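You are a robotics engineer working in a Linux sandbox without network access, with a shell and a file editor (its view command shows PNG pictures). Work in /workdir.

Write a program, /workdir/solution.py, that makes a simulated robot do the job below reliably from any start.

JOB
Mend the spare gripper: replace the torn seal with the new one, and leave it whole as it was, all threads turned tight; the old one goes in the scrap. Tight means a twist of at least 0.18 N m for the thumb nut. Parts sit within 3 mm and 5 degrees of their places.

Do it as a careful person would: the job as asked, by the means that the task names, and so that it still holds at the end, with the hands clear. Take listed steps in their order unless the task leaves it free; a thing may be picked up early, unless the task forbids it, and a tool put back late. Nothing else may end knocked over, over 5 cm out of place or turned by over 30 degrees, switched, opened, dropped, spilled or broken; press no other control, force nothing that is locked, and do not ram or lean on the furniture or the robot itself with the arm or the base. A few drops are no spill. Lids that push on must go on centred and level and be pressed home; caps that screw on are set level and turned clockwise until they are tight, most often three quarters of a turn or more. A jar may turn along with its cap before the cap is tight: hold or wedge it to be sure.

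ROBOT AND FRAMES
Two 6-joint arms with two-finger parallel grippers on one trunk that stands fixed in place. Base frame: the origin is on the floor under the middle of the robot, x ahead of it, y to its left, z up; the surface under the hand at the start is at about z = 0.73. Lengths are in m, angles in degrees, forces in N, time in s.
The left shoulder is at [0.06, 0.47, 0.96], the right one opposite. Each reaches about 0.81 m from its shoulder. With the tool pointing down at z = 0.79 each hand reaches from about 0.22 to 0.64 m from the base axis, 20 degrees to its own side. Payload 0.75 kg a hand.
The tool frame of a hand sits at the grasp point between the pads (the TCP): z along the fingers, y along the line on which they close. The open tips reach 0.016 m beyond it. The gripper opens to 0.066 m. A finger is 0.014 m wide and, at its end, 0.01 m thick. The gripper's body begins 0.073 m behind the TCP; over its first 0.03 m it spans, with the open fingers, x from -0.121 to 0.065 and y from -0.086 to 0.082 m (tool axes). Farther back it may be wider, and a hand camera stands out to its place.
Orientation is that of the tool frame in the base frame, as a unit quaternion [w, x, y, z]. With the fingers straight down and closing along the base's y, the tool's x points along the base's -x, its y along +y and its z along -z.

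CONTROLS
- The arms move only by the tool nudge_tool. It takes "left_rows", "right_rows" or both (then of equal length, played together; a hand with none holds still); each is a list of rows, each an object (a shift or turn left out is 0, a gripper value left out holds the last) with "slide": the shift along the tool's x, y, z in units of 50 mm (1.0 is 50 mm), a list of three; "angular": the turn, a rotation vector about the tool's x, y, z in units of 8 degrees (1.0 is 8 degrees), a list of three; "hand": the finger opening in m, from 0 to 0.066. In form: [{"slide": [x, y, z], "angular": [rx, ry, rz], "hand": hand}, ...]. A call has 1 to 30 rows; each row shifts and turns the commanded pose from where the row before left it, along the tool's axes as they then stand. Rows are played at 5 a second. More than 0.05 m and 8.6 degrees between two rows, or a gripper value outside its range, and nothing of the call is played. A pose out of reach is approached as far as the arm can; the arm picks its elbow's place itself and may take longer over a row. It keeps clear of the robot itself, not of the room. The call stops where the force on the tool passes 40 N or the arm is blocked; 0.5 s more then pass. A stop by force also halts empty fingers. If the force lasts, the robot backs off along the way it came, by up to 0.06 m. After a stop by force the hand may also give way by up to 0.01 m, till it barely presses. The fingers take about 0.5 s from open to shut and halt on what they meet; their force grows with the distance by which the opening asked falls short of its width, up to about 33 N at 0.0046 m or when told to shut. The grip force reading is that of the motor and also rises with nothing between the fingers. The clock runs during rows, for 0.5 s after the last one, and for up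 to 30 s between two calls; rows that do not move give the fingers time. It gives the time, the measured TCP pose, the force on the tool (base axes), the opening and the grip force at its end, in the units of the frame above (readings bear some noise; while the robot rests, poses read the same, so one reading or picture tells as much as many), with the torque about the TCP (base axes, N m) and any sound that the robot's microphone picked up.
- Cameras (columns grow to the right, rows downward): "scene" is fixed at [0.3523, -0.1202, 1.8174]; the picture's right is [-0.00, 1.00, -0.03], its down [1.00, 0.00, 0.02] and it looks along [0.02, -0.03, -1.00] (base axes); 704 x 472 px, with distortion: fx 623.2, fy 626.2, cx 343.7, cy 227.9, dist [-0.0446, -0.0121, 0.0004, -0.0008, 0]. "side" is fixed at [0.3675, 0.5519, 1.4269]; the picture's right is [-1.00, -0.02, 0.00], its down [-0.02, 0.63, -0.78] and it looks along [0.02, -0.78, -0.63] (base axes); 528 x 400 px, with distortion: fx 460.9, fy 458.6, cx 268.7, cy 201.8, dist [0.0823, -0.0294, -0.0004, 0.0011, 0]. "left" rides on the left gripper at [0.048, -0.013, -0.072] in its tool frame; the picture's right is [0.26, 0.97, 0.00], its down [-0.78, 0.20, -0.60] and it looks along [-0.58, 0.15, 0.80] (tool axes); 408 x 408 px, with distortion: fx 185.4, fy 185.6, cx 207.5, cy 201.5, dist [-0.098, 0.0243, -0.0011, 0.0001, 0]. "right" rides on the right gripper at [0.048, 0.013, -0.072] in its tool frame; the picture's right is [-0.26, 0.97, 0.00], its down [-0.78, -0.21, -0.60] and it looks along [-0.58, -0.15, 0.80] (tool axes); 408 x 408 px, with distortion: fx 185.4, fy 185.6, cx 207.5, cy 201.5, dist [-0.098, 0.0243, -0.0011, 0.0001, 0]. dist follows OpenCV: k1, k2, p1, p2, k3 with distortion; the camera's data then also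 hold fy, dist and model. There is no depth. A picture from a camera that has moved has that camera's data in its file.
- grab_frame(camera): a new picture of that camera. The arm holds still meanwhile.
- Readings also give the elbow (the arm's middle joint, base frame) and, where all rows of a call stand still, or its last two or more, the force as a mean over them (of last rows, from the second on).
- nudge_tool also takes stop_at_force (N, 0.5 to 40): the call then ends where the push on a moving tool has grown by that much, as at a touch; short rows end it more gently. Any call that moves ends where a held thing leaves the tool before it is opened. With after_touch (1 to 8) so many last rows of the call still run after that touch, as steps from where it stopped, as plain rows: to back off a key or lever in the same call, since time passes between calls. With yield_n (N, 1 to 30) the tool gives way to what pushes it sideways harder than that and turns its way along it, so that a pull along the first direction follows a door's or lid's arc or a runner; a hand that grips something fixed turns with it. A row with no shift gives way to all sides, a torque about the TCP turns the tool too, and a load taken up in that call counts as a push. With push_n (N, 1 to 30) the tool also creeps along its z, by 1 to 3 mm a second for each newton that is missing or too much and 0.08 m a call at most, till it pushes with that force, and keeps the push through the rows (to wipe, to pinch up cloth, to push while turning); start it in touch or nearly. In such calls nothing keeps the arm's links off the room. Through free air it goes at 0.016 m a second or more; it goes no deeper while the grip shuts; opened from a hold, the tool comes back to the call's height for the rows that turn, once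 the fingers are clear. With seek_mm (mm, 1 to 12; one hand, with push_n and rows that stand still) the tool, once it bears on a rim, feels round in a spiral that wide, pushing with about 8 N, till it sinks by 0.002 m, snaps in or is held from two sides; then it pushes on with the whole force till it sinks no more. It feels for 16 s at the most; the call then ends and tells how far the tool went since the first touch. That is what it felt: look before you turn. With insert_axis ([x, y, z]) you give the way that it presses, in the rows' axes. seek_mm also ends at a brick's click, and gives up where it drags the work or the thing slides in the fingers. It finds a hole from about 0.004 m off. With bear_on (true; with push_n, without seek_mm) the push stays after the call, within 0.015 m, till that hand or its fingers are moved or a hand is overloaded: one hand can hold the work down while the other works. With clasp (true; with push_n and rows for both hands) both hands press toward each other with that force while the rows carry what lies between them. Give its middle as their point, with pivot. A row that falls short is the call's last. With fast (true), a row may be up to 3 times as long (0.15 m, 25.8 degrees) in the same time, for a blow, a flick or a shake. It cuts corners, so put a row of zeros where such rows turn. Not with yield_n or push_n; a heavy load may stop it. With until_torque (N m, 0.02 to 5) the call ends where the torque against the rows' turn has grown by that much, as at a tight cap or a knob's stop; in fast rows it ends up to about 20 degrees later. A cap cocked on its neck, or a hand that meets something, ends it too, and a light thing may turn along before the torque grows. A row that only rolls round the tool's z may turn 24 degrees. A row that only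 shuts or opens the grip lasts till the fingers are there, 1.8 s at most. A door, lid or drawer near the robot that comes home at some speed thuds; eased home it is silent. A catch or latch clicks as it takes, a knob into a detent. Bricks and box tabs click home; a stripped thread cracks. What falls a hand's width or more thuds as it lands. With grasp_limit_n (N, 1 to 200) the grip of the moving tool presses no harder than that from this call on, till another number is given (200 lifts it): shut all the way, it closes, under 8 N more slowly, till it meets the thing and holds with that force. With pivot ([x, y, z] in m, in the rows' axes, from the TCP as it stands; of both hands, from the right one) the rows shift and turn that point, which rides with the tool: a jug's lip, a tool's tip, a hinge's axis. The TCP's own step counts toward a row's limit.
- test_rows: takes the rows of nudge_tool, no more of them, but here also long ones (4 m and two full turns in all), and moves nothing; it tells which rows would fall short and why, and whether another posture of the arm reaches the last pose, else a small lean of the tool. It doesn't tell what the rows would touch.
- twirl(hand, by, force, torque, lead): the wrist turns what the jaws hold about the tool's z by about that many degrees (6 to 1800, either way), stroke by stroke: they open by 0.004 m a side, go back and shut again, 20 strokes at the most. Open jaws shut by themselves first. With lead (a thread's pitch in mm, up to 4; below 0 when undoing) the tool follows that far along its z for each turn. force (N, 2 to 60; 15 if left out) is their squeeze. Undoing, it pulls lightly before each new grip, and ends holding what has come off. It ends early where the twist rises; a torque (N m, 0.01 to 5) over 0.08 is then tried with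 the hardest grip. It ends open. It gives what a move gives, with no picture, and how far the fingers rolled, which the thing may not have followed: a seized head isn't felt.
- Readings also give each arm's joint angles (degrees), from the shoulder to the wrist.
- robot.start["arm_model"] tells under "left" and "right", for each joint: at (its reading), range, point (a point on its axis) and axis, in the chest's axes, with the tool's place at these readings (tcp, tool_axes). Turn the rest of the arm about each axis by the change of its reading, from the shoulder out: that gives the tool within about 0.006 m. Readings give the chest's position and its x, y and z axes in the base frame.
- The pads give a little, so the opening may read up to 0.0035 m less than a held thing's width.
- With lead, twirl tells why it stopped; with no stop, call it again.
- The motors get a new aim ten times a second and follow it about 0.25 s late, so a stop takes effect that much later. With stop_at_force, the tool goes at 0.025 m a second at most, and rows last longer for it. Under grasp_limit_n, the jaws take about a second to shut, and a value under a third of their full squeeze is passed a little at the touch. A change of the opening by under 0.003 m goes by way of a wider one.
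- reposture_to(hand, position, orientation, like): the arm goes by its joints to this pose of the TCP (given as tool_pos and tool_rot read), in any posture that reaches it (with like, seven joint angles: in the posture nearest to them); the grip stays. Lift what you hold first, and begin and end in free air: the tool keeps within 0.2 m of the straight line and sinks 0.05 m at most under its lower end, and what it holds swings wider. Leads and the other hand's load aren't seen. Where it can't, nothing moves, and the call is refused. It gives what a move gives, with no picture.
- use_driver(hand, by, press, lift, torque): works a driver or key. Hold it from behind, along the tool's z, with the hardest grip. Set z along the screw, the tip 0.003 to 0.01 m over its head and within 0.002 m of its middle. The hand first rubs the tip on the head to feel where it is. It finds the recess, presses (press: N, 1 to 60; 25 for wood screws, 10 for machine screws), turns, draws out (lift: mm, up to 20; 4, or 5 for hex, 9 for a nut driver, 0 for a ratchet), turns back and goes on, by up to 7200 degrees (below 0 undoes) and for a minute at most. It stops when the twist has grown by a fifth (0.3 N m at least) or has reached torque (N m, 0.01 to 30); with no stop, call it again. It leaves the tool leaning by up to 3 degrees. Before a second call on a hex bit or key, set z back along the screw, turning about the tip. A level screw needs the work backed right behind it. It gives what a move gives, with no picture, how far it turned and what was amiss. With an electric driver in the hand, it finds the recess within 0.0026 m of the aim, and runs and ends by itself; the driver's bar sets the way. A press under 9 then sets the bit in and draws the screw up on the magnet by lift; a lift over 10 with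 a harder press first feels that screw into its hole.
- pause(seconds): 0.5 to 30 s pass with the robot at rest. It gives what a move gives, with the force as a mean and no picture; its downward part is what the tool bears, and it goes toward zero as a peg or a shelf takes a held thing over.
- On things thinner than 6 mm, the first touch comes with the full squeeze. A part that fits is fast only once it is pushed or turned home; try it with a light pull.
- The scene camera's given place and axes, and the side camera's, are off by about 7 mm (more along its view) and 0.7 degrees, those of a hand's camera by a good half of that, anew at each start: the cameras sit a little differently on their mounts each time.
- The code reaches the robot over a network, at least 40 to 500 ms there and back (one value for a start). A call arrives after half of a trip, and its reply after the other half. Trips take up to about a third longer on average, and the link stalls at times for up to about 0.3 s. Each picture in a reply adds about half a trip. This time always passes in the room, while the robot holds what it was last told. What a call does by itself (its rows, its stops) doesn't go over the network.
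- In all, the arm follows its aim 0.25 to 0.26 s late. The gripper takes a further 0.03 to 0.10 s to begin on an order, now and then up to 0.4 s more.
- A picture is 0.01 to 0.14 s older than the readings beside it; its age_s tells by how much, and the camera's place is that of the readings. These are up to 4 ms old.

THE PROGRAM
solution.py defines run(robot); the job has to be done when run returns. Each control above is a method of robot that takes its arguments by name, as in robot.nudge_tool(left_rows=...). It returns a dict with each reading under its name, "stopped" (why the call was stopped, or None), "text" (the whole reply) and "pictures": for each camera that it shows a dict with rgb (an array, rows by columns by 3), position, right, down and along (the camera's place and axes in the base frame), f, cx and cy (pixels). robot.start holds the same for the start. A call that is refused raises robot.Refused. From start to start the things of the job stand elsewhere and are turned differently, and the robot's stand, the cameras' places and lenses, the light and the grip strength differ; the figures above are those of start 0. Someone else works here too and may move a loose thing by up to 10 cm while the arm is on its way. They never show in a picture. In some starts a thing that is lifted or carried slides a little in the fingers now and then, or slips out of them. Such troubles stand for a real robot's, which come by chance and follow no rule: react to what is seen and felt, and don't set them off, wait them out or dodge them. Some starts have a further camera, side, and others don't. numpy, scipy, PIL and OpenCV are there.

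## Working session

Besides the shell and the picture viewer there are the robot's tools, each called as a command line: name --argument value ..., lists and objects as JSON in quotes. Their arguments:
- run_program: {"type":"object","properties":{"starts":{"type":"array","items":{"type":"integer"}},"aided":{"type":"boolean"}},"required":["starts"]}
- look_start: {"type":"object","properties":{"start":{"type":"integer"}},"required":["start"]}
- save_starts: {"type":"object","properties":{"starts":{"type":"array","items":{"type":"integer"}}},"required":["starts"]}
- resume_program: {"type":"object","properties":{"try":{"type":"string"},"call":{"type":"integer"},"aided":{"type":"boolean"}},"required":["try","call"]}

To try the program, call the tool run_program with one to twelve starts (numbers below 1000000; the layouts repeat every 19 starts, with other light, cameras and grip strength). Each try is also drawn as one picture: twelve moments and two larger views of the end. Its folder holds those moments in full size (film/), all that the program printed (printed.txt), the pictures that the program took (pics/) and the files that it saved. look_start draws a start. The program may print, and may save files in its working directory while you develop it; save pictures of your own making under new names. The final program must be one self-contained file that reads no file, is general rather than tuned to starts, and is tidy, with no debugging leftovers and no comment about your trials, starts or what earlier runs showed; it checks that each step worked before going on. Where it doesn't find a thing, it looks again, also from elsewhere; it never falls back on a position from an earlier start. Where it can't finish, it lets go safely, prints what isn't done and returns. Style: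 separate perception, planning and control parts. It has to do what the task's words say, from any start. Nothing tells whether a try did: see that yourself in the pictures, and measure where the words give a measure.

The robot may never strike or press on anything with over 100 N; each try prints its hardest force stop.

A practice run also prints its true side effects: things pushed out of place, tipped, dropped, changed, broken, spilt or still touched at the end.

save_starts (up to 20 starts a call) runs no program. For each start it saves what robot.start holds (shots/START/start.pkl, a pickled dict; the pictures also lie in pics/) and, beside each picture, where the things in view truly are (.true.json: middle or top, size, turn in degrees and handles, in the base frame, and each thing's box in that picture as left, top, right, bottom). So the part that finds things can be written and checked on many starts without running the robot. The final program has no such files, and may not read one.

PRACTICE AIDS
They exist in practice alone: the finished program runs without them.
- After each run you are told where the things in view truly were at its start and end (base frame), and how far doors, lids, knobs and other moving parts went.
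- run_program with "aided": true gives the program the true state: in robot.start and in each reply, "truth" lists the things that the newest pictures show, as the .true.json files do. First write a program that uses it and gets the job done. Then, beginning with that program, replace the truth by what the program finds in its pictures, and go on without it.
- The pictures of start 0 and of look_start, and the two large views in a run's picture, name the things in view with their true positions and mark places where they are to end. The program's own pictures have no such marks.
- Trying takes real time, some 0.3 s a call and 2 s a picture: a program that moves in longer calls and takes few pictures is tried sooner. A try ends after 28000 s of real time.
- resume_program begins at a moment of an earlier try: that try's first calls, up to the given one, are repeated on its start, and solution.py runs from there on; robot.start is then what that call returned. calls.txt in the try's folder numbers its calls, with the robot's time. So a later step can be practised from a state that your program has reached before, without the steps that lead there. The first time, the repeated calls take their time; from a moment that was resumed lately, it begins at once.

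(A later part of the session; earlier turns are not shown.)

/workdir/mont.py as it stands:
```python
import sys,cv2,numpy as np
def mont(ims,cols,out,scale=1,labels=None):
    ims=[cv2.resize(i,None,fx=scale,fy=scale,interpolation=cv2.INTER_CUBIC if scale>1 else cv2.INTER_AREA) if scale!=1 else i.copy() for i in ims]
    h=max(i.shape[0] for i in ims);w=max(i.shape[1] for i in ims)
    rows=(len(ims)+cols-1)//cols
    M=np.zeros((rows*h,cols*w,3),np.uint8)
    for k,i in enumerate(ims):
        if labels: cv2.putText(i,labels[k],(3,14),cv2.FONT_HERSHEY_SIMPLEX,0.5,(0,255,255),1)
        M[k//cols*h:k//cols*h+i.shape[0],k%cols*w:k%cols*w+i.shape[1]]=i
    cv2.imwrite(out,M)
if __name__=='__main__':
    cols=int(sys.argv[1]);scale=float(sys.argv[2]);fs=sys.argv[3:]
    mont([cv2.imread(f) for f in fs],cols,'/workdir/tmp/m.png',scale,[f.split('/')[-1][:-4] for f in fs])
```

```bash
cd /workdir; cat src/c_models.py devlog.py dev.py t9.py
```

```text
# ----------------------------------------------------------------------------
# Perception: what the things look like
# ----------------------------------------------------------------------------
# Every thing has its frame in the middle of its underside, with its length along y.

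BODY_TOP, SEAL_THICK, PLATE_THICK = 112 * MM, 10 * MM, 9 * MM
PLATE_TOP = BODY_TOP + SEAL_THICK + PLATE_THICK
STUD_Y, STUD_RADIUS, STUD_TOP = 63 * MM, 2.9 * MM, 142.5 * MM
POST_Y, POST_HALF, POST_TOP = 24 * MM, 5.9 * MM, 148.8 * MM
NUT_RADIUS, NUT_HIGH, NUT_NECK, NUT_COLLAR, NUT_TRAVEL = 12.5 * MM, 16 * MM, 7 * MM, 4 * MM, 6.2 * MM
FINGER_SOCKET, FINGER_HIGH = 26.2 * MM, 78.5 * MM
BLOCK_HIGH, TRAY_FLOOR = 14 * MM, 3.5 * MM
TABLE = 0.73
TIP_REACH = 16 * MM
OPEN = 0.066


def mm(*values):
    return np.array(values, float) * MM


def jaws_shape(width):
    """The robot's own fingers in the tool's frame, with the edges that the hand's camera sees."""
    shape = Shape()
    for side in (1, -1):
        def at(x, y, z):
            return mm(x, side * y, z) + (0, side * width / 2, 0)
        near, far, inner, back = at(8.6, 0, 15.6), at(-1.7, 0, 15.6), at(-23.1, 5.75, -45), at(14.3, 14.6, -15)
        facing = (0.5, 0, -1)
        shape.line(near, far, facing, facing, outward=(0, -side, 0), look=DARK, pitch=1 * MM)
        shape.line(far, inner, facing, facing, outward=(0, -side, 0), look=DARK, pitch=1.5 * MM)
        shape.line(near, back, facing, facing, outward=(1, 0, 0), look=DARK, pitch=1.5 * MM)
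        shape.solid([near, far, inner, at(-28, 7, -60), at(18, 24, -33), at(20, 7, -60), at(22, 36, -50),
                     at(-20, 36, -50), at(22, 30, -68), at(-28, 30, -68)])
    return shape.done()


def finger_shape():
    shape = Shape()
    shape.block(mm(-12.9, -12), mm(12.9, 12), 0, FINGER_SOCKET)
    shape.block(mm(-10, -12.2), mm(10, 7.8), FINGER_SOCKET, FINGER_HIGH, top=(mm(-10, -12.2), mm(10, -4.2)), edges="ts")
    shape.block(mm(-8.6, -14.9), mm(8.6, -12.2), 50.2 * MM, 78.1 * MM, look=RED, only="outline", pitch=1.5 * MM)
    return shape.done()


def nut_shape():
    shape = Shape()
    for height, up in ((NUT_HIGH, 1), (NUT_COLLAR, -1)):
        shape.circle((0, 0, height), NUT_RADIUS, up, look=YELLOW, only="outline")
    for height, up in ((NUT_HIGH, 1), (0, -1)):
        shape.circle((0, 0, height), 3.1 * MM, up, hole=True, look=NAVY, count=12)
    shape.circle((0, 0, 0), NUT_NECK, -1, count=20)
    shape.cylinder((0, 0), NUT_RADIUS, NUT_COLLAR, NUT_HIGH)
    shape.cylinder((0, 0), NUT_NECK, 0, NUT_COLLAR)
    return shape.done()


def slab_shape(half, thick, look, hole_look):
    """A cover plate or a seal, with two slots and two holes."""
    shape = Shape()
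    if look == ANY:
        shape.block(-half, half, 0, thick, edges="t")
    else:
        shape.block(-half, half, 0, thick, look=look, only="outline")
    for end in (1, -1):
        shape.opening((0, end * 26.95 * MM, thick), 7.7 * MM, 17.1 * MM, look=hole_look, pitch=1.5 * MM)
        shape.circle((0, end * STUD_Y, thick), 4.1 * MM, 1, hole=True, look=hole_look, count=20)
    return shape.done()


def stand_shape():
    """The foot and the body of the spare gripper."""
    shape = Shape()
    shape.block(mm(-50.5, -70.5), mm(50.5, 70.5), 0, 5.4 * MM, edges="tb", look=NAVY, only="outline")
    shape.block(mm(-23.5, -74.6), mm(23.5, 74.6), 52.7 * MM, BODY_TOP - 2 * MM, only="outline")
    for end in (1, -1):
        post = np.array([0, end * POST_Y])
        shape.block(post - POST_HALF, post + POST_HALF, BODY_TOP, POST_TOP, edges="t", pitch=1.5 * MM)
        shape.circle((0, end * STUD_Y, STUD_TOP - 1.3 * MM), STUD_RADIUS, 1, only="outline", count=12)
        shape.cylinder((0, end * STUD_Y), STUD_RADIUS, BODY_TOP, STUD_TOP - 1.3 * MM)
        shape.solid(box(12 * MM, 11 * MM, 0, 5 * MM, (0, end * 82 * MM)))
    shape.cylinder((0, 0), 31 * MM, 5 * MM, 22 * MM)
    shape.cylinder((0, 0), 24 * MM, 22 * MM, 53 * MM)
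    return shape.done()


def tray_shape():
    shape = Shape()
    shape.block(mm(-60, -105), mm(60, 105), 0, 30 * MM, edges="tb", look=RED, only="outline", pitch=4 * MM)
    return shape.done()


def box(half_x, half_y, z0, z1, centre=(0, 0)):
    return np.array([[centre[0] + i * half_x, centre[1] + j * half_y, z] for i in (-1, 1) for j in (-1, 1)
                     for z in (z0, z1)])


def lattice(xs, ys, zs):
    return np.stack(np.meshgrid(xs, ys, zs, indexing="ij"), -1).reshape(-1, 3)


def is_blue(lab):
    return lab[..., 2] < -26


def is_olive(lab):
    return (lab[..., 2] > 11) & (lab[..., 1] < 0)


def is_brass(lab):
    return (lab[..., 2] > 15) & (np.abs(lab[..., 1] - 4) < 14)


def is_red(lab):
    return lab[..., 1] > 22


def is_pale(lab):
    return (np.hypot(lab[..., 1], lab[..., 2]) < 15) & (lab[..., 0] > 22)


class Kind:
    """A sort of thing: its shape, its colour at some points, its symmetry and the ways in which it can lie."""

    def __init__(self, shape, colour, skin, symmetry, falls=(), leans=(), body=None):
        self.shape, self.colour, self.skin, self.symmetry = shape, colour, skin, symmetry
        self.body = body or shape.corners
        self.hull = np.concatenate(self.body)
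        self.middle = (self.hull.min(0) + self.hull.max(0)) / 2
        self.radius = np.linalg.norm((self.hull - self.middle)[:, :2], axis=1).max()
        self.slab = self.radius > 0.05
        self.alike = [turn(z=2 * np.pi * k / symmetry) for k in range(symmetry)]
        self.rests = [self.resting(angles) for angles in [(0, 0), *falls]]
        self.leans = [self.resting(angles) for angles in leans]

    def resting(self, angles):
        """The pose that is turned so about x and y, has its middle over the origin and touches the ground."""
        T = turn(*np.array(angles) * DEG)
        return shift(*-apply(T, self.middle)[:2], -apply(T, self.hull)[:, 2].min()) @ T

    def turned(self, rest):
        """The rest at each turn about the upright that looks different, in steps fine enough for a sweep."""
        period = 2 * np.pi / (self.symmetry if abs(rest[2, 2]) > 0.999 else 1)
        stride = min(15 * DEG, 9 * MM / np.linalg.norm(apply(rest, self.hull)[:, :2], axis=1).max())
        return [turn(z=yaw) @ rest for yaw in np.arange(-period / 2, period / 2, stride)]


SLAB_LEANS = [(14, 0), (28, 0), (45, 0), (62, 0), (0, 25), (0, 50), (0, 75), (12, 25), (12, -25)]
SLAB_SKIN = lattice(mm(-18, 18), mm(-66, -44, -22, 0, 22, 44, 66), [PLATE_THICK])
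PLATE = Kind(slab_shape(mm(27.8, 77.7), PLATE_THICK, ANY, DARK), is_pale, SLAB_SKIN, 2, leans=SLAB_LEANS)
NEW_SEAL = Kind(slab_shape(mm(27, 77), SEAL_THICK, BLUE, YELLOW), is_blue, SLAB_SKIN, 2, leans=SLAB_LEANS)
TORN_SEAL = Kind(slab_shape(mm(27, 77), SEAL_THICK, YELLOW, ANY), is_olive, SLAB_SKIN, 2, leans=SLAB_LEANS)
NUT = Kind(nut_shape(), is_brass, lattice(mm(-6, 6), mm(-6, 6), mm(7, 13)), 12, falls=[(90, 0), (180, 0)],
           leans=[(155, 0), (25, 0)])
FINGER = Kind(finger_shape(), is_pale, lattice(mm(-7, 7), mm(0), mm(8, 20, 36)), 1,
              falls=[(0, 90), (0, -90), (87, 0), (-90, 0)], leans=[(-107, 0)])
TRAY = Kind(tray_shape(), is_red, lattice(mm(-45, 45), mm(-90, -30, 30, 90), [TRAY_FLOOR]), 2,
            body=[box(1.5 * MM, 105 * MM, 0, 30 * MM, mm(x, 0)) for x in (-58.5, 58.5)] +
                 [box(60 * MM, 1.5 * MM, 0, 30 * MM, mm(0, y)) for y in (-103.5, 103.5)])
BLOCK = [box(17 * MM, 60 * MM, 0, BLOCK_HIGH)]
STAND = stand_shape()


import pickle as _pickle, os as _os, time as _time, traceback as _tb
np.set_printoptions(precision=2,suppress=True,linewidth=190)
def fmt(t): return '[%s | %s]'%(' '.join('%.1f'%(x/MM) for x in t[:3]),' '.join('%.1f'%(x/DEG) for x in t[3:]))
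def fp(T): return 'None' if T is None else '(%.1f %.1f %.1f yaw %.0f tilt %.0f)'%(T[0,3]/MM,T[1,3]/MM,(T[2,3]-TABLE)/MM,yaw_of(T)/DEG,tilt_of(T)/DEG)
def ft(T):
    l,y=lean_and_yaw(T);return '(%.1f %.1f %.1f yaw %.0f lean %.0f)'%(T[0,3]/MM,T[1,3]/MM,(T[2,3]-TABLE)/MM,y/DEG,np.linalg.norm(l)/DEG)
_KINDS=('PLATE','NEW_SEAL','TORN_SEAL','NUT','FINGER','TRAY')
def _dump(obj,path,robot):
    G=globals()
    class P(_pickle.Pickler):
        def persistent_id(p,o):
            if o is robot: return ('robot',)
            if isinstance(o,type) and G.get(o.__name__) is o and o.__module__==Logged.__module__: return ('cls',o.__name__)
            if isinstance(o,Kind): return ('cls',[k for k in _KINDS if G[k] is o][0])
    with open(path,'wb') as f: P(f).dump(obj)
def _load(path,robot):
    G=globals()
    class U(_pickle.Unpickler):
        def persistent_load(u,i): return robot if i[0]=='robot' else G[i[1]]
    return U(open(path,'rb')).load()
class Logged:
    def __init__(s, robot):
        s._r = robot; s.start = robot.start; s.Refused = robot.Refused; s.log = [("start", {}, s._strip(robot.start))]; s.calls=0; s.truth=robot.start.get('truth',[]); s.time=0; s.pics=0
    @staticmethod
    def _strip(r):
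        r = dict(r)
        r["pictures"] = {c: {k: v for k, v in p.items() if k != "rgb"} for c, p in (r.get("pictures") or {}).items()}
        return r
    def __getattr__(s, name):
        def call(**kw):
            s.calls+=1; r = getattr(s._r, name)(**kw); s.time=r.get('time',s.time)
            s.log.append((name, kw, s._strip(r)))
            if name=='grab_frame': s.truth=r.get('truth',[]); s.pics+=1; s.raw=r['pictures'][kw['camera']]
            if r.get('stopped') or r.get('heard'): say('  !',r.get('stopped'),r.get('heard'))
            return r
        return call
    def note(s, kind, **kw):
        s.log.append((kind, kw, {}))
    def save(s):
        _dump(s.log,"log.pkl",s)
    def checkpoint(s,name,obj):
        _dump((s.calls,obj),'ck_%s.pkl'%name,s); say('CHECKPOINT',name)
    def restore(s,path):
        s.calls,obj=_load(path,s)
        return obj
ROBOT=None
def say(*a):
    with open('dev.txt','a') as f: print('%4d %4.0f'%(ROBOT.calls,ROBOT.time) if ROBOT else '',*a,file=f)
def _after(cls,name,f):
    old=getattr(cls,name)
    def new(self,*a,**k):
        t=_time.process_time();n=ROBOT.calls if ROBOT else 0
        r=old(self,*a,**k);f(self,r,a,k,_time.process_time()-t,(ROBOT.calls if ROBOT else 0)-n);return r
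    setattr(cls,name,new)
def _before(cls,name,f):
    old=getattr(cls,name)
    def new(self,*a,**k): f(self,a,k);return old(self,*a,**k)
    setattr(cls,name,new)
_TRUE={'finger':'gripper finger','new seal':'seal','scrap tray':'scrap tray'}
def _true(thing,T):
    if not ROBOT or T is None: return ''
    c=apply(T,thing.kind.middle);ts=[t for t in ROBOT.truth if t['name']==_TRUE.get(thing.name,thing.name) and 'centre' in t]
    if not ts: return ''
    t=min(ts,key=lambda t:np.linalg.norm(c-t['centre']));return 'true-bel %s tilt %s'%((t['centre']-c)/MM,t.get('tilt'))
_last={}
_refit=refit
def refit(*a,**k):
    _last['fit']=f=_refit(*a,**k);_last.setdefault('all',[]).append(f);return f
def _fits():
    fs=[f for f in _last.pop('all',[]) if f]
    return ' '.join('m%.2f/n%.0f'%(f.match,f.count) for f in sorted(fs,key=lambda f:-f.score)[:3])
def _note(kind,view,**kw):
    if ROBOT: ROBOT.note(kind,pic=view.number,side=view.arm.side,q=view.q,mount=view.arm.mount,width=view.width_,camera=view.camera,**kw)
def _view(s,r,a,k,dt,n): s.number=ROBOT.pics if ROBOT else 0;s.width_=s.arm.width;s.raw=a[1]
_after(View,'__init__',_view)
_sight=Eyes.sight_stand
def sight_stand(s,view,*a,**k):
    before=inv(s.bench.stand)@view.camera@inv(view.arm.mount);t=_time.process_time();r=_sight(s,view,*a,**k);f=_last.get('fit')
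    seen=inv(f.T)@inv(view.arm.mount) if f else before
    say('  stand p%d'%view.number,view.arm.side,r,_fits(),'innov',fmt(np.r_[seen[:3,3]-before[:3,3],rotvec(seen[:3,:3]@before[:3,:3].T)]),'%.1fs'%(_time.process_time()-t))
    _note('stand',view,ok=r,fit=f,on={i:(t.seated,t.fast) for i,t in enumerate(s.bench.things)},stand=s.bench.stand,held=view.arm.held and (view.arm.held.thing.name,view.arm.held.T));return r
Eyes.sight_stand=sight_stand
def _loc(s,r,a,k,dt,n):
    say('  locate p%d'%a[0].number,a[1].name,fp(r),_fits(),fmt(gap(s.bench.where(a[1]),r)) if r is not None else 'expected '+fp(s.bench.where(a[1])),_true(a[1],r if r is not None else s.bench.where(a[1])))
    _note('locate',a[0],name=a[1].name,T=r,prior=s.bench.where(a[1]))
_after(Eyes,'locate',_loc)
def _search(s,r,a,k,dt,n):
    say('  search p%d'%a[0].number,a[1].name,a[4:],fp(r),_fits(),_true(a[1],r),'%.1fs'%dt);_note('search',a[0],name=a[1].name,T=r,centre=a[2],radius=a[3])
_after(Eyes,'search',_search)
_hold=Eyes.check_hold
def check_hold(s,view):
    h=view.arm.held;T=h.T;r=_hold(s,view);say('  hold p%d'%view.number,r,_fits(),fmt(gap(T,h.T)),_true(h.thing,view.arm.tool@h.T));_note('hold',view,name=h.thing.name,T=h.T,prior=T);return r
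Eyes.check_hold=check_hold
def _settle(s,r,a,k,dt,n):
    p=a[1] if len(a)>1 else np.zeros(3)
    if n or not r: say('  settle',r,n,'miss',fmt(np.r_[apply(s.tool,p)-apply(a[0],p),rotvec(s.tool[:3,:3]@a[0][:3,:3].T)]))
_after(Arm,'settle',_settle)
def _state(tag):
    def f(s,r,a,k,dt,n): say('  '+tag,'%.1f'%(a[0]/MM),'tool',ft(s.tool),'part',fp(s.tool@s.held.T) if s.held else '','F',s.force,'w %.1f'%(s.width/MM))
    return f
for _n in ('sink','stir','grip'): _after(Arm,_n,_state(_n))
_after(Arm,'roll',lambda s,r,a,k,dt,n:say('  roll %.0f'%(a[0]/DEG),'q5 %.0f'%(s.q[5]/DEG),'twist %.3f'%s.twist,ft(s.tool),'F',s.force,'w %.1f'%(s.width/MM)) if s.width<.03 else 0)
_after(Hands,'cross',lambda s,r,a,k,dt,n:say('  went',a[0].side,ft(a[0].tool),'miss',(a[0].tool[:3,3]-a[1][:3,3])/MM,'F',a[0].force))
_before(Hands,'let_go',lambda s,a,k:say('  let go',fp(a[0].tool@a[0].held.T),'F',a[0].force))
_before(Job,'bring',lambda s,a,k:(ROBOT.checkpoint('%02d'%(12-len(s.steps)),s),say('BRING',a[0].name,a[1])))
_plan_move=plan_move
def plan_move(*a):
    t=_time.process_time();p=_plan_move(*a)
    say(' plan',*((p.arm.side,'final' if p.final else '','cost %.2f'%p.cost,'from',fp(p.place),'tool',ft(p.tool),'to',fp(p.goal),'tool',ft(p.goal@inv(p.hold.T))) if p else ('NONE',)),'%.1fs'%(_time.process_time()-t));return p
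_run=run
_print=print
def print(*a,**k):
    if 'file' in k: return _print(*a,**k)
    _print(*a,**k);say('>>>',*a)
def main(robot): _run(robot)
def resume(robot,path):
    job=robot.restore(path);old=Job.__new__
    job.survey=lambda:0
    G=globals();J=G['Job'];G['Job']=lambda robot:job
    try: _run(robot)
    finally: G['Job']=J
def run(robot):
    global ROBOT
    ROBOT=robot=Logged(robot)
    try: main(robot)
    except Exception: print(_tb.format_exc())
    finally: robot.save();say('END',robot.pics,'pictures')
import glob,pickle,json,sys,os
for _f in sorted(glob.glob('/workdir/src/[a-z]_*.py')):
    exec(compile(open(_f).read(),_f,'exec'))
from mont import mont
np.set_printoptions(precision=2,suppress=True,linewidth=170)
def load_pic(path):
    d=json.load(open(path+'.json')); d['rgb']=cv2.imread(path+'.png')[:,:,::-1]
    return Picture(d)
def overlay(pic,items,scale=4,box=None,pad=15,size=None,gamma=1.0):
    outs=[Outline(pic,s,T,b) for s,T,b in items]
    px=np.concatenate([o.pixel for o in outs])
    if box is None:
        if len(px)==0: box=(0,0,pic.width,pic.height)
        else:
            lo=np.maximum(px.min(0)-pad,0).astype(int);hi=np.minimum(px.max(0)+pad,[pic.width,pic.height]).astype(int)
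            box=(lo[0],lo[1],hi[0],hi[1])
    if size: scale=size/max(box[2]-box[0],box[3]-box[1])
    im=cv2.resize(pic.rgb[box[1]:box[3],box[0]:box[2],::-1],None,fx=scale,fy=scale,interpolation=cv2.INTER_CUBIC)
    im=(255*(im/255.)**gamma).astype(np.uint8)
    cols=[(0,255,0),(255,0,255),(255,255,0),(0,128,255)]
    for k,o in enumerate(outs):
        for p in o.pixel:
            q=((p-box[:2]+.5)*scale-.5)*16
            cv2.circle(im,(int(q[0]),int(q[1])),16,cols[k%4],-1,cv2.LINE_AA,4)
    return im
def fmt(t): return '[%s | %s]'%(' '.join('%6.1f'%(x/MM) for x in t[:3]),' '.join('%5.1f'%(x/DEG) for x in t[3:]))
def qpose(p,q): return pose(p,Rotation.from_quat([q[1],q[2],q[3],q[0]]).as_matrix())
def bundle(build,par,free,groups,rounds=4,sig=0.7,prior_sd=2.0,verbose=True):
    """build(par,key)->Shape; groups: dict(T,prior,cov,views=[(pic,key,blockers)])"""
    p0=dict(par)
    for it in range(rounds):
        n=len(free);H=np.eye(n)/prior_sd**2;g=np.array([(p0[k]-par[k])/prior_sd**2 for k in free]);back=[];ss=0;sw=0
        cache={}
        for G in groups:
            A=np.zeros((6+n,6+n));b=np.zeros(6+n)
            for pic,key,bl in G['views']:
                if key not in cache:
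                    s=build(par,key);ds=[]
                    for k in free:
                        e=1e-4
                        s2=build({**par,k:par[k]+e},key)
                        if len(s2.point)!=len(s.point): e=-e;s2=build({**par,k:par[k]+e},key)
                        ds.append((s2.point-s.point)/e)
                    cache[key]=(s,np.array(ds))
                s,ds=cache[key]
                o=Outline(pic,s,G['T'],bl)
                if len(o.index)<5: continue
                ev=EdgeEvidence(pic,o,4)
                w,aim=ev.equations(np.zeros(len(o.index)),sig)
                J=np.c_[o.jacobian,np.einsum('knj,nj->nk',ds[:,o.index],o.jacobian[:,:3])]
                ss+=w@aim**2;sw+=w.sum()
                w=w/0.5**2
                A+=J.T@(J*w[:,None]);b+=J.T@(w*aim)
            P=np.linalg.inv(G['cov']);A[:6,:6]+=P;b[:6]+=P@gap(G['T'],G['prior'])
            Ai=np.linalg.inv(A[:6,:6])
            H+=A[6:,6:]-A[6:,:6]@Ai@A[:6,6:];g+=b[6:]-A[6:,:6]@Ai@b[:6]
            back.append((Ai,A[:6,6:],b[:6]))
        d=np.linalg.solve(H,g);sd=np.sqrt(np.diag(np.linalg.inv(H)))
        for k,x in zip(free,d): par[k]+=x
        for G,(Ai,B,b) in zip(groups,back): G['T']=G['T']@step(Ai@(b-B@d))
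    if verbose: print('rms %.3f n %.0f'%(np.sqrt(ss/sw),sw),' '.join('%s=%.2f(%.2f)'%(k,par[k],s) for k,s in zip(free,sd)))
    return par
def load(path,robot=None):
    G=globals()
    class U(pickle.Unpickler):
        def persistent_load(u,i): return robot if i[0]=='robot' else G[i[1]]
    return U(open(path,'rb')).load()
def fp(T): return 'None' if T is None else '(%.1f %.1f %.1f yaw %.0f tilt %.0f)'%(T[0,3]/MM,T[1,3]/MM,(T[2,3]-TABLE)/MM,yaw_of(T)/DEG,tilt_of(T)/DEG)
def ft(T):
    l,y=lean_and_yaw(T);return '(%.1f %.1f %.1f yaw %.0f lean %.0f)'%(T[0,3]/MM,T[1,3]/MM,(T[2,3]-TABLE)/MM,y/DEG,np.linalg.norm(l)/DEG)
def load_run(d):
    log=load(d+'/log.pkl')
    files=sorted(f[:-4] for f in glob.glob(d+'/pics/*.png') if not os.path.basename(f).startswith('000_'))
    k=0
    for name,kw,r in log:
        for c in (r.get('pictures') or {}):
            if name=='start': r['pictures'][c]['file']=d+'/pics/000_'+c
            else:
                assert files[k].endswith(c),(files[k],c); r['pictures'][c]['file']=files[k];k+=1
    return log
from dev import *
d=sys.argv[1];a,b=int(sys.argv[2]),int(sys.argv[3])
log=load_run(d);job=load(sorted(glob.glob(d+'/ck_*.pkl'))[-1])[1];arm=[x for x in job.arms if x.side=='right'][0];LK=arm.linkage
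cmd=reading_pose(log[0][2],'right');n=0;prev=None
for name,kw,r in log[1:]:
    if name in('nudge_tool','grab_frame'): n+=1
    if name!='nudge_tool' or 'right_rows' not in kw: continue
    qs=[]
    for row in kw['right_rows']:
        cmd=cmd@step(np.r_[np.array(row['slide'])*.05,np.array(row['angular'])*8*DEG]);qs.append(LK.angles(cmd))
    q=LK.angles(reading_pose(r,'right'))
    if r['stopped']: cmd=reading_pose(r,'right')
    if a<=n<=b: print(n,len(qs),'q',np.round(q/DEG,1),'moved',(q-prev)/DEG,'push',(qs[max(-2,-len(qs))]-q)/DEG,'rest',(qs[-1]-q)/DEG)
    prev=q
print(arm.friction.state.T/DEG)
```

```bash
cd /workdir; grep -v "roll \|grip " runs/016_start7/dev.txt | cut -c1-190 | sed -n 1,130p
```

```text
   6   10   stand p3 right True m0.78/n789 m0.40/n508 m0.35/n409 innov [-294.9 -120.5 -702.4 | -8.8 4.4 92.8] 5.0s
   7   20   went right (334.6 -159.4 275.2 yaw 90 lean 0) miss [ 0.97 -0.38 -3.32] F [ 1.3  1.4 -1.2]
   8   20   stand p4 right True m0.82/n630 innov [-1.0 -0.9 1.4 | -0.1 0.0 -0.1] 0.3s
  10   28   went right (334.6 -98.4 274.9 yaw -90 lean 0) miss [ 1.13  0.98 -1.45] F [2.2 3.  0.7]
  11   28   stand p5 right True m0.77/n622 innov [-0.1 0.4 0.3 | -0.0 0.0 -0.0] 0.3s
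  12   33   went right (297.7 -353.4 325.9 yaw -0 lean 1) miss [-2.29 -0.93  5.89] F [0.6 0.8 1.2]
  13   37   went left (286.6 4.2 290.7 yaw -64 lean 1) miss [-0.69 -0.49 -5.78] F [ 3.7 -7.8  3.3]
  14   37   stand p6 left True m0.75/n778 m0.39/n693 m0.25/n668 innov [-14.1 70.6 10.3 | 2.4 0.1 0.2] 4.1s
  15   45   went left (273.7 -26.5 259.6 yaw -20 lean 0) miss [ 0.29 -0.62  3.6 ] F [ 0.7 -0.4  1.1]
  16   45   stand p7 left True m0.83/n584 innov [1.6 -0.3 0.4 | -0.0 0.3 0.3] 0.3s
  16   45   search p1 scrap tray () (451.2 -399.9 -7.4 yaw 0 tilt 0) m0.86/n114 m0.85/n114 m0.84/n111 true-bel [ 2.76 -0.14  7.39] tilt 0 1.5s
  16   45   search p7 new seal () (490.6 33.3 3.1 yaw 9 tilt 2) m0.81/n174 m0.79/n173 m0.41/n233 true-bel [ 5.41 -2.54 10.86] tilt 0 1.4s
  16   45 CHECKPOINT 00
  16   45 BRING finger table
  16   45  plan right  cost 0.23 from (356.6 -106.6 127.8 yaw 1 tilt 0) tool (356.6 -109.6 177.8 yaw 91 lean 0) to (311.3 -319.3 -4.2 yaw -60 tilt 0) tool (308.7 -320.8 45.8 yaw 30 lean 0) 0
  17   56   went left (299.0 353.0 320.9 yaw 0 lean 1) miss [-1.04  0.45  0.86] F [-0.2  0.1  0.1]
  18   60   went right (356.4 -109.4 244.6 yaw 91 lean 0) miss [-0.28  0.19 -3.25] F [-0.9  0.6 -1.2]
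  19   60   stand p8 right True m0.84/n512 innov [-0.9 0.0 0.2 | -0.1 0.1 0.1] 0.3s
  19   60   locate p8 finger None m0.81/n131 expected (356.3 -106.9 127.5 yaw 1 tilt 0) true-bel [7.66 1.31 4.23] tilt 0
  23   69   settle True 2 miss [0.6 -0.5 0.2 | -0.1 0.2 -0.6]
  25   76   ! None pop
  25   76   went right (312.5 -321.4 46.9 yaw 30 lean 1) miss [ 4.17 -0.42  4.75] F [-0.3 -0.9  8. ]
  25   76   let go (315.9 -319.2 -3.4 yaw -60 tilt 1) F [-0.3 -0.9  8. ]
  28   80   locate p9 finger None m0.81/n128 expected (315.9 -319.2 -3.4 yaw -60 tilt 1) true-bel [9.72 3.32 3.14] tilt 0
  28   80 >>> trying again: the finger is not where it was
  29   84   went right (316.5 -319.4 195.9 yaw -0 lean 0) miss [ 0.58 -0.17  0.34] F [ 0.1  0.1 -1. ]
  30   84   search p10 finger (False,) (318.5 -319.9 -12.0 yaw -59 tilt 0) m0.84/n122 m0.47/n177 m0.52/n155 true-bel [ 6.69  3.67 11.73] tilt 0 4.9s
  30   84 CHECKPOINT 01
  30   84 BRING finger table
  30   84  plan right  cost 0.35 from (356.9 -154.9 127.5 yaw -179 tilt 0) tool (356.9 -151.9 177.5 yaw -89 lean 0) to (609.3 -391.3 -4.5 yaw 150 tilt 0) tool (610.8 -388.7 45.5 yaw -120 lea
  31   94   went right (356.8 -153.2 246.1 yaw -89 lean 1) miss [-0.13 -1.3  -1.37] F [-3.7 -4.  -2.2]
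  32   94   stand p11 right True m0.91/n500 innov [1.1 1.2 0.3 | -0.1 -0.3 -0.1] 0.2s
  32   94   locate p11 finger None m0.78/n137 expected (356.7 -154.5 128.4 yaw -179 tilt 0) true-bel [7.31 0.02 3.4 ] tilt 0
  35  101   settle True 1 miss [0.4 -1.1 -0.7 | -0.3 0.6 -0.6]
  37  108   ! None pop
  37  108   went right (612.2 -387.5 42.7 yaw -120 lean 1) miss [1.86 1.97 1.77] F [-5.   0.5  2.6]
  37  108   let go (611.0 -388.7 -6.7 yaw 150 tilt 1) F [-5.   0.5  2.6]
  40  112   locate p12 finger None m0.76/n140 expected (611.0 -388.7 -6.7 yaw 150 tilt 1) true-bel [8.16 0.92 6.47] tilt 0
  40  112 >>> trying again: the finger is not where it was
  41  118   went right (612.0 -387.9 194.8 yaw -0 lean 1) miss [ 0.92  0.79 -1.56] F [6.8 1.  1.3]
  42  118   search p13 finger (False,) (612.7 -390.4 -7.1 yaw 151 tilt 0) m0.87/n108 m0.68/n114 m0.52/n154 true-bel [6.56 2.15 6.82] tilt 0 6.2s
  42  118 CHECKPOINT 02
  42  118 BRING thumb nut table
  42  118  plan right  cost 0.43 from (355.8 -67.5 127.4 yaw 1 tilt 0) tool (355.8 -67.5 146.5 yaw 61 lean 0) to (270.0 -250.0 -3.6 yaw 90 tilt 0) tool (270.0 -250.0 15.5 yaw -0 lean 0) 4.1s
  43  133   went right (355.5 -67.9 189.6 yaw 61 lean 0) miss [-0.24 -0.41  0.25] F [-0.3 -0.3 -0.8]
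  44  133   stand p14 right True m0.82/n366 innov [-1.0 -0.1 0.8 | 0.1 0.1 0.0] 0.2s
  44  133   locate p14 thumb nut (355.9 -67.7 125.8 yaw 0 tilt 0) m0.86/n44 [0.7 0.4 -1.2 | 0.0 0.0 -0.3] true-bel [8.12 0.69 5.19] tilt 0
  60  169   settle True 1 miss [-0.6 -0.6 0.1 | -0.3 0.6 -0.1]
  66  182   settle True 2 miss [0.1 -0.5 1.3 | -0.3 0.3 -0.0]
  71  193   settle True 1 miss [0.2 -0.6 1.0 | -0.5 0.7 -0.0]
  76  204   settle True 1 miss [-0.3 0.5 -0.2 | -0.1 0.5 0.1]
  84  225   sink -8.0 tool (356.5 -67.7 159.1 yaw -153 lean 1) part  F [ 2.4  4.  -1. ] w 24.3
  87  236   went right (273.8 -249.4 16.8 yaw -0 lean 0) miss [3.79 0.64 5.27] F [-4.1 -1.8  6.2]
  87  236   let go (273.9 -249.4 -2.4 yaw 90 tilt 0) F [-4.1 -1.8  6.2]
  90  240   locate p15 thumb nut (275.5 -249.4 -1.9 yaw 0 tilt 0) m0.93/n44 [0.0 -1.6 0.5 | 0.4 0.3 -89.8] true-bel [10.48  3.36  1.87] tilt 0
  90  240 CHECKPOINT 03
  90  240 BRING thumb nut table
  90  240  plan right  cost 0.47 from (355.7 -194.1 127.0 yaw 0 tilt 0) tool (355.7 -194.1 146.2 yaw -60 lean 0) to (340.0 -450.0 -4.0 yaw 0 tilt 0) tool (340.0 -450.0 15.2 yaw -90 lean 0) 1
  91  245   went right (355.7 -195.1 186.2 yaw -60 lean 0) miss [-0.01 -1.06 -2.78] F [ 0.6 -0.4 -0.1]
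  92  245   stand p16 right True m0.92/n269 innov [1.3 1.3 0.2 | 0.1 -0.2 -0.2] 0.2s
  92  245   locate p16 thumb nut (355.7 -194.0 127.8 yaw 0 tilt 0) m0.93/n44 [0.1 -0.6 -0.7 | 0.0 0.0 -0.1] true-bel [8.31 0.99 3.23] tilt 0
  94  249   settle True 1 miss [-1.2 -1.2 2.0 | -0.6 0.8 0.2]
 118  302   settle False 2 miss [-0.4 -0.4 1.6 | 0.0 -0.2 0.6]
 123  314   settle True 1 miss [0.3 -0.1 1.4 | 0.2 -0.3 0.1]
 128  325   settle True 1 miss [0.4 -0.5 -0.5 | -0.5 0.2 0.2]
 132  335   sink -8.0 tool (357.4 -193.7 161.2 yaw -164 lean 1) part  F [3.  2.  0.5] w 24.6
 135  348   went right (344.4 -448.3 14.8 yaw -90 lean 0) miss [4.39 1.73 1.15] F [-2.9 -0.5  3.8]
 135  348   let go (344.4 -448.1 -6.8 yaw 0 tilt 0) F [-2.9 -0.5  3.8]
 138  352   locate p17 thumb nut (343.6 -448.6 -3.2 yaw 0 tilt 0) m0.91/n44 [-0.8 -0.4 3.7 | -0.5 0.0 -0.2] true-bel [8.42 1.56 3.16] tilt 0
 138  352 CHECKPOINT 04
 138  352 BRING cover plate table
 138  352  plan right  cost 0.32 from (355.5 -130.3 119.4 yaw 0 tilt 0) tool (355.5 -130.3 131.9 yaw -90 lean 0) to (480.0 -170.0 0.9 yaw 0 tilt 0) tool (480.0 -170.0 13.4 yaw -90 lean 0) 3.
 139  360   went right (355.4 -133.2 176.2 yaw -90 lean 0) miss [-0.07 -2.83  1.76] F [-1.4 -1.  -0.6]
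 140  360   stand p18 right True m0.86/n414 innov [1.1 0.1 0.3 | 0.2 0.2 -0.0] 0.2s
 140  360   locate p18 cover plate (355.1 -130.4 120.0 yaw 0 tilt 0) m0.81/n309 [-0.2 0.0 0.1 | 0.0 0.0 -0.0] true-bel [8.95 0.42 1.5 ] tilt 0
 144  368   settle False 2 miss [0.0 0.2 1.6 | 0.3 -0.3 0.1]
 146  375   went right (481.8 -165.3 12.9 yaw -90 lean 0) miss [1.75 4.54 1.85] F [1.3 0.4 3.6]
 146  375   let go (481.7 -165.4 -1.2 yaw 0 tilt 0) F [1.3 0.4 3.6]
 149  378   locate p19 cover plate (481.2 -165.6 -3.5 yaw 0 tilt 0) m1.00/n319 [-0.5 -0.2 -2.3 | -0.3 -0.0 0.0] true-bel [9.78 0.58 2.98] tilt 0
 149  378 CHECKPOINT 05
 149  378 BRING torn seal tray
 149  378  plan right  cost 0.85 from (355.2 -130.4 109.9 yaw 0 tilt 0) tool (355.2 -130.4 122.4 yaw -90 lean 0) to (580.0 -530.0 1.4 yaw -15 tilt 0) tool (580.0 -530.0 13.9 yaw -105 lean 0)
 150  413   went right (355.1 -130.8 169.7 yaw -89 lean 1) miss [-0.13 -0.38  3.78] F [-0.5 -0.9 -0.7]
 151  413   stand p20 right True m0.89/n410 innov [0.4 0.3 0.3 | -0.1 -0.1 0.1] 0.2s
 151  413   locate p20 torn seal (355.0 -130.5 110.3 yaw 0 tilt 0) m0.88/n286 [-0.2 -0.1 0.1 | 0.0 0.0 -0.2] true-bel [8.03 0.51 1.7 ] tilt 0
 156  427   went right (584.2 -522.4 11.8 yaw -105 lean 1) miss [4.   6.94 1.88] F [-6.3  1.7  3.3]
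 156  427   let go (584.0 -522.8 -0.8 yaw -15 tilt 1) F [-6.3  1.7  3.3]
 159  431   locate p21 torn seal (582.8 -523.0 -4.9 yaw -15 tilt 0) m1.00/n334 [-1.1 -0.6 -4.2 | -1.0 -0.2 -0.4] true-bel [9.25 0.04 4.92] tilt 0
 159  431  plan right final cost 0.05 from (582.8 -523.0 -1.8 yaw -15 tilt 0) tool (582.8 -523.0 14.7 yaw -105 lean 0) to (451.2 -399.9 1.2 yaw 0 tilt 0) tool (451.2 -399.9 17.7 yaw -90 lean
 160  433   went right (586.0 -518.5 54.0 yaw -105 lean 1) miss [ 3.26  4.55 -0.21] F [-1.3  1.  -1.8]
 161  433   locate p22 torn seal (582.9 -522.9 -4.9 yaw -15 tilt 0) m1.00/n330 [0.1 0.1 0.0 | 0.0 0.0 0.0] true-bel [ 9.13 -0.07  4.89] tilt 0
 165  440   settle False 3 miss [3.3 3.8 4.0 | 0.4 -0.3 -0.2]
 168  445   settle False 2 miss [5.1 2.2 5.2 | 0.4 -0.5 0.1]
 170  451   went right (393.4 -394.6 98.0 yaw -89 lean 1) miss [2.22 1.97 5.04] F [ 0.2  1.  -1.9]
 171  451   locate p23 scrap tray None m1.00/n24 expected (451.2 -399.9 -4.2 yaw 0 tilt 0) true-bel [ 2.76 -0.14  4.17] tilt 0
 171  451 >>> trying again: the scrap tray is not where it was
 173  456   went right (594.5 -524.5 18.3 yaw -120 lean 0) miss [2.66 2.36 2.36] F [-7.7  0.1  2.6]
 173  456   let go (592.6 -527.5 -3.5 yaw -30 tilt 0) F [-7.7  0.1  2.6]
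 176  460   locate p24 torn seal (591.7 -526.7 -5.0 yaw -30 tilt 0) m1.00/n329 [-1.2 0.3 -1.5 | -0.2 -0.3 -0.1] true-bel [ 9.28 -0.3   4.97] tilt 0
 177  466   went right (452.1 -400.9 203.6 yaw 0 lean 1) miss [ 0.91 -1.08  5.47] F [-0.6 -0.9 -0.9]
 178  466   search p25 scrap tray (False,) (446.7 -400.8 -3.7 yaw 0 tilt 0) m0.97/n160 m0.51/n159 m0.50/n159 true-bel [7.26 0.75 3.73] tilt 0 1.4s
 178  466  plan right final cost 0.09 from (591.7 -526.7 -1.8 yaw -30 tilt 0) tool (591.7 -526.7 14.7 yaw 60 lean 0) to (446.7 -400.8 1.7 yaw 0 tilt 0) tool (446.7 -400.8 18.2 yaw 90 lean 0)
 179  471   went right (594.2 -524.8 54.2 yaw 60 lean 0) miss [2.45 1.94 0.02] F [ 4.7 -1.3  0. ]
 180  471   locate p26 torn seal (593.9 -526.2 -4.9 yaw -30 tilt 0) m0.99/n315 [1.6 1.5 0.1 | 0.0 0.0 0.0] true-bel [ 7.15 -0.84  4.91] tilt 0
 184  478   settle False 3 miss [3.3 1.8 3.2 | 0.2 -0.4 0.1]
 187  483   settle False 2 miss [6.0 1.3 5.7 | 0.0 -0.6 0.0]
 189  489   went right (388.4 -396.7 99.0 yaw 91 lean 1) miss [1.69 0.12 5.14] F [-0.3 -0.5 -1.8]
 190  489   locate p27 scrap tray None m1.00/n34 expected (446.7 -400.8 -1.8 yaw 0 tilt 0) true-bel [7.26 0.75 1.84] tilt 0
 190  489 >>> trying again: the scrap tray is not where it was
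 192  494   went right (596.1 -525.7 17.5 yaw 60 lean 0) miss [4.04 0.67 1.2 ] F [ 6.4 -1.8  2.7]
 192  494   let go (594.1 -529.3 -4.7 yaw -30 tilt 0) F [ 6.4 -1.8  2.7]
 195  498   locate p28 torn seal (594.1 -529.4 -4.6 yaw -31 tilt 0) m1.00/n299 [0.1 -0.1 0.1 | -0.1 0.0 -0.4] true-bel [ 6.9  -0.56  4.57] tilt 0
 196  502   went right (447.4 -402.4 204.3 yaw 0 lean 1) miss [ 0.65 -1.65  6.12] F [ 2.2  1.  -0.3]
 197  502   search p29 scrap tray (False,) (446.6 -401.1 -3.7 yaw 0 tilt 0) m0.97/n155 m0.52/n153 m0.48/n157 true-bel [7.44 1.12 3.69] tilt 0 1.2s
 197  502  plan right final cost 0.09 from (594.1 -529.4 -1.8 yaw -31 tilt 0) tool (594.1 -529.4 14.7 yaw 59 lean 0) to (446.6 -401.1 1.7 yaw 0 tilt 0) tool (446.6 -401.1 18.2 yaw 90 lean 0)
 198  507   went right (597.8 -528.1 54.4 yaw 60 lean 0) miss [3.65 1.33 0.28] F [-1.8 -0.3 -0.5]
 199  507   locate p30 torn seal (593.9 -529.6 -4.8 yaw -31 tilt 0) m1.00/n312 [-0.1 -0.2 -0.3 | 0.0 0.0 0.0] true-bel [ 7.09 -0.43  4.83] tilt 0
 203  514   settle False 3 miss [4.6 0.0 3.4 | 0.1 -0.6 0.2]
 206  519   settle False 2 miss [6.4 0.4 10.6 | 0.0 -1.0 0.3]
 207  520 >>> trying again: the jaws did not close well on the torn seal
 209  524  plan right final cost 0.06 from (593.9 -529.6 -1.8 yaw -31 tilt 0) tool (593.9 -529.6 14.7 yaw 59 lean 0) to (446.6 -401.1 1.7 yaw 0 tilt 0) tool (446.6 -401.1 18.2 yaw 90 lean 0)
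 210  526   went right (598.9 -529.2 58.4 yaw 60 lean 1) miss [5.01 0.32 4.21] F [-2.1  1.1  0.1]
 211  526   locate p31 torn seal (594.2 -529.5 -4.8 yaw -31 tilt 0) m0.99/n312 [0.2 0.2 0.0 | 0.0 0.0 -0.0] true-bel [ 6.78 -0.47  4.8 ] tilt 0
 215  533   settle False 3 miss [4.0 -0.1 4.8 | -0.1 -0.4 0.1]
 218  538   settle False 2 miss [6.7 1.2 5.9 | -0.1 -0.7 -0.1]
 220  544   went right (390.1 -395.6 99.0 yaw 91 lean 1) miss [3.57 0.26 4.76] F [ 2.7  1.3 -0.5]
 221  544   locate p32 scrap tray None m1.00/n35 expected (446.6 -401.1 -1.8 yaw 0 tilt 0) true-bel [7.44 1.12 1.84] tilt 0
 221  544 >>> trying again: the scrap tray is not where it was
 223  549   went right (596.0 -523.2 17.4 yaw 60 lean 0) miss [3.22 1.94 0.67] F [-3.1  0.   0. ]
 223  549   let go (593.2 -528.0 -5.2 yaw -30 tilt 0) F [-3.1  0.   0. ]
```

```bash
cd /workdir; python3 t9.py runs/016_start7 1 48 | cut -c1-200
```

```text
Traceback (most recent call last):
  File "/workdir/t9.py", line 13, in <module>
    if a<=n<=b: print(n,len(qs),'q',np.round(q/DEG,1),'moved',(q-prev)/DEG,'push',(qs[max(-2,-len(qs))]-q)/DEG,'rest',(qs[-1]-q)/DEG)
                                                               ~^~~~~
TypeError: unsupported operand type(s) for -: 'float' and 'NoneType'
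```

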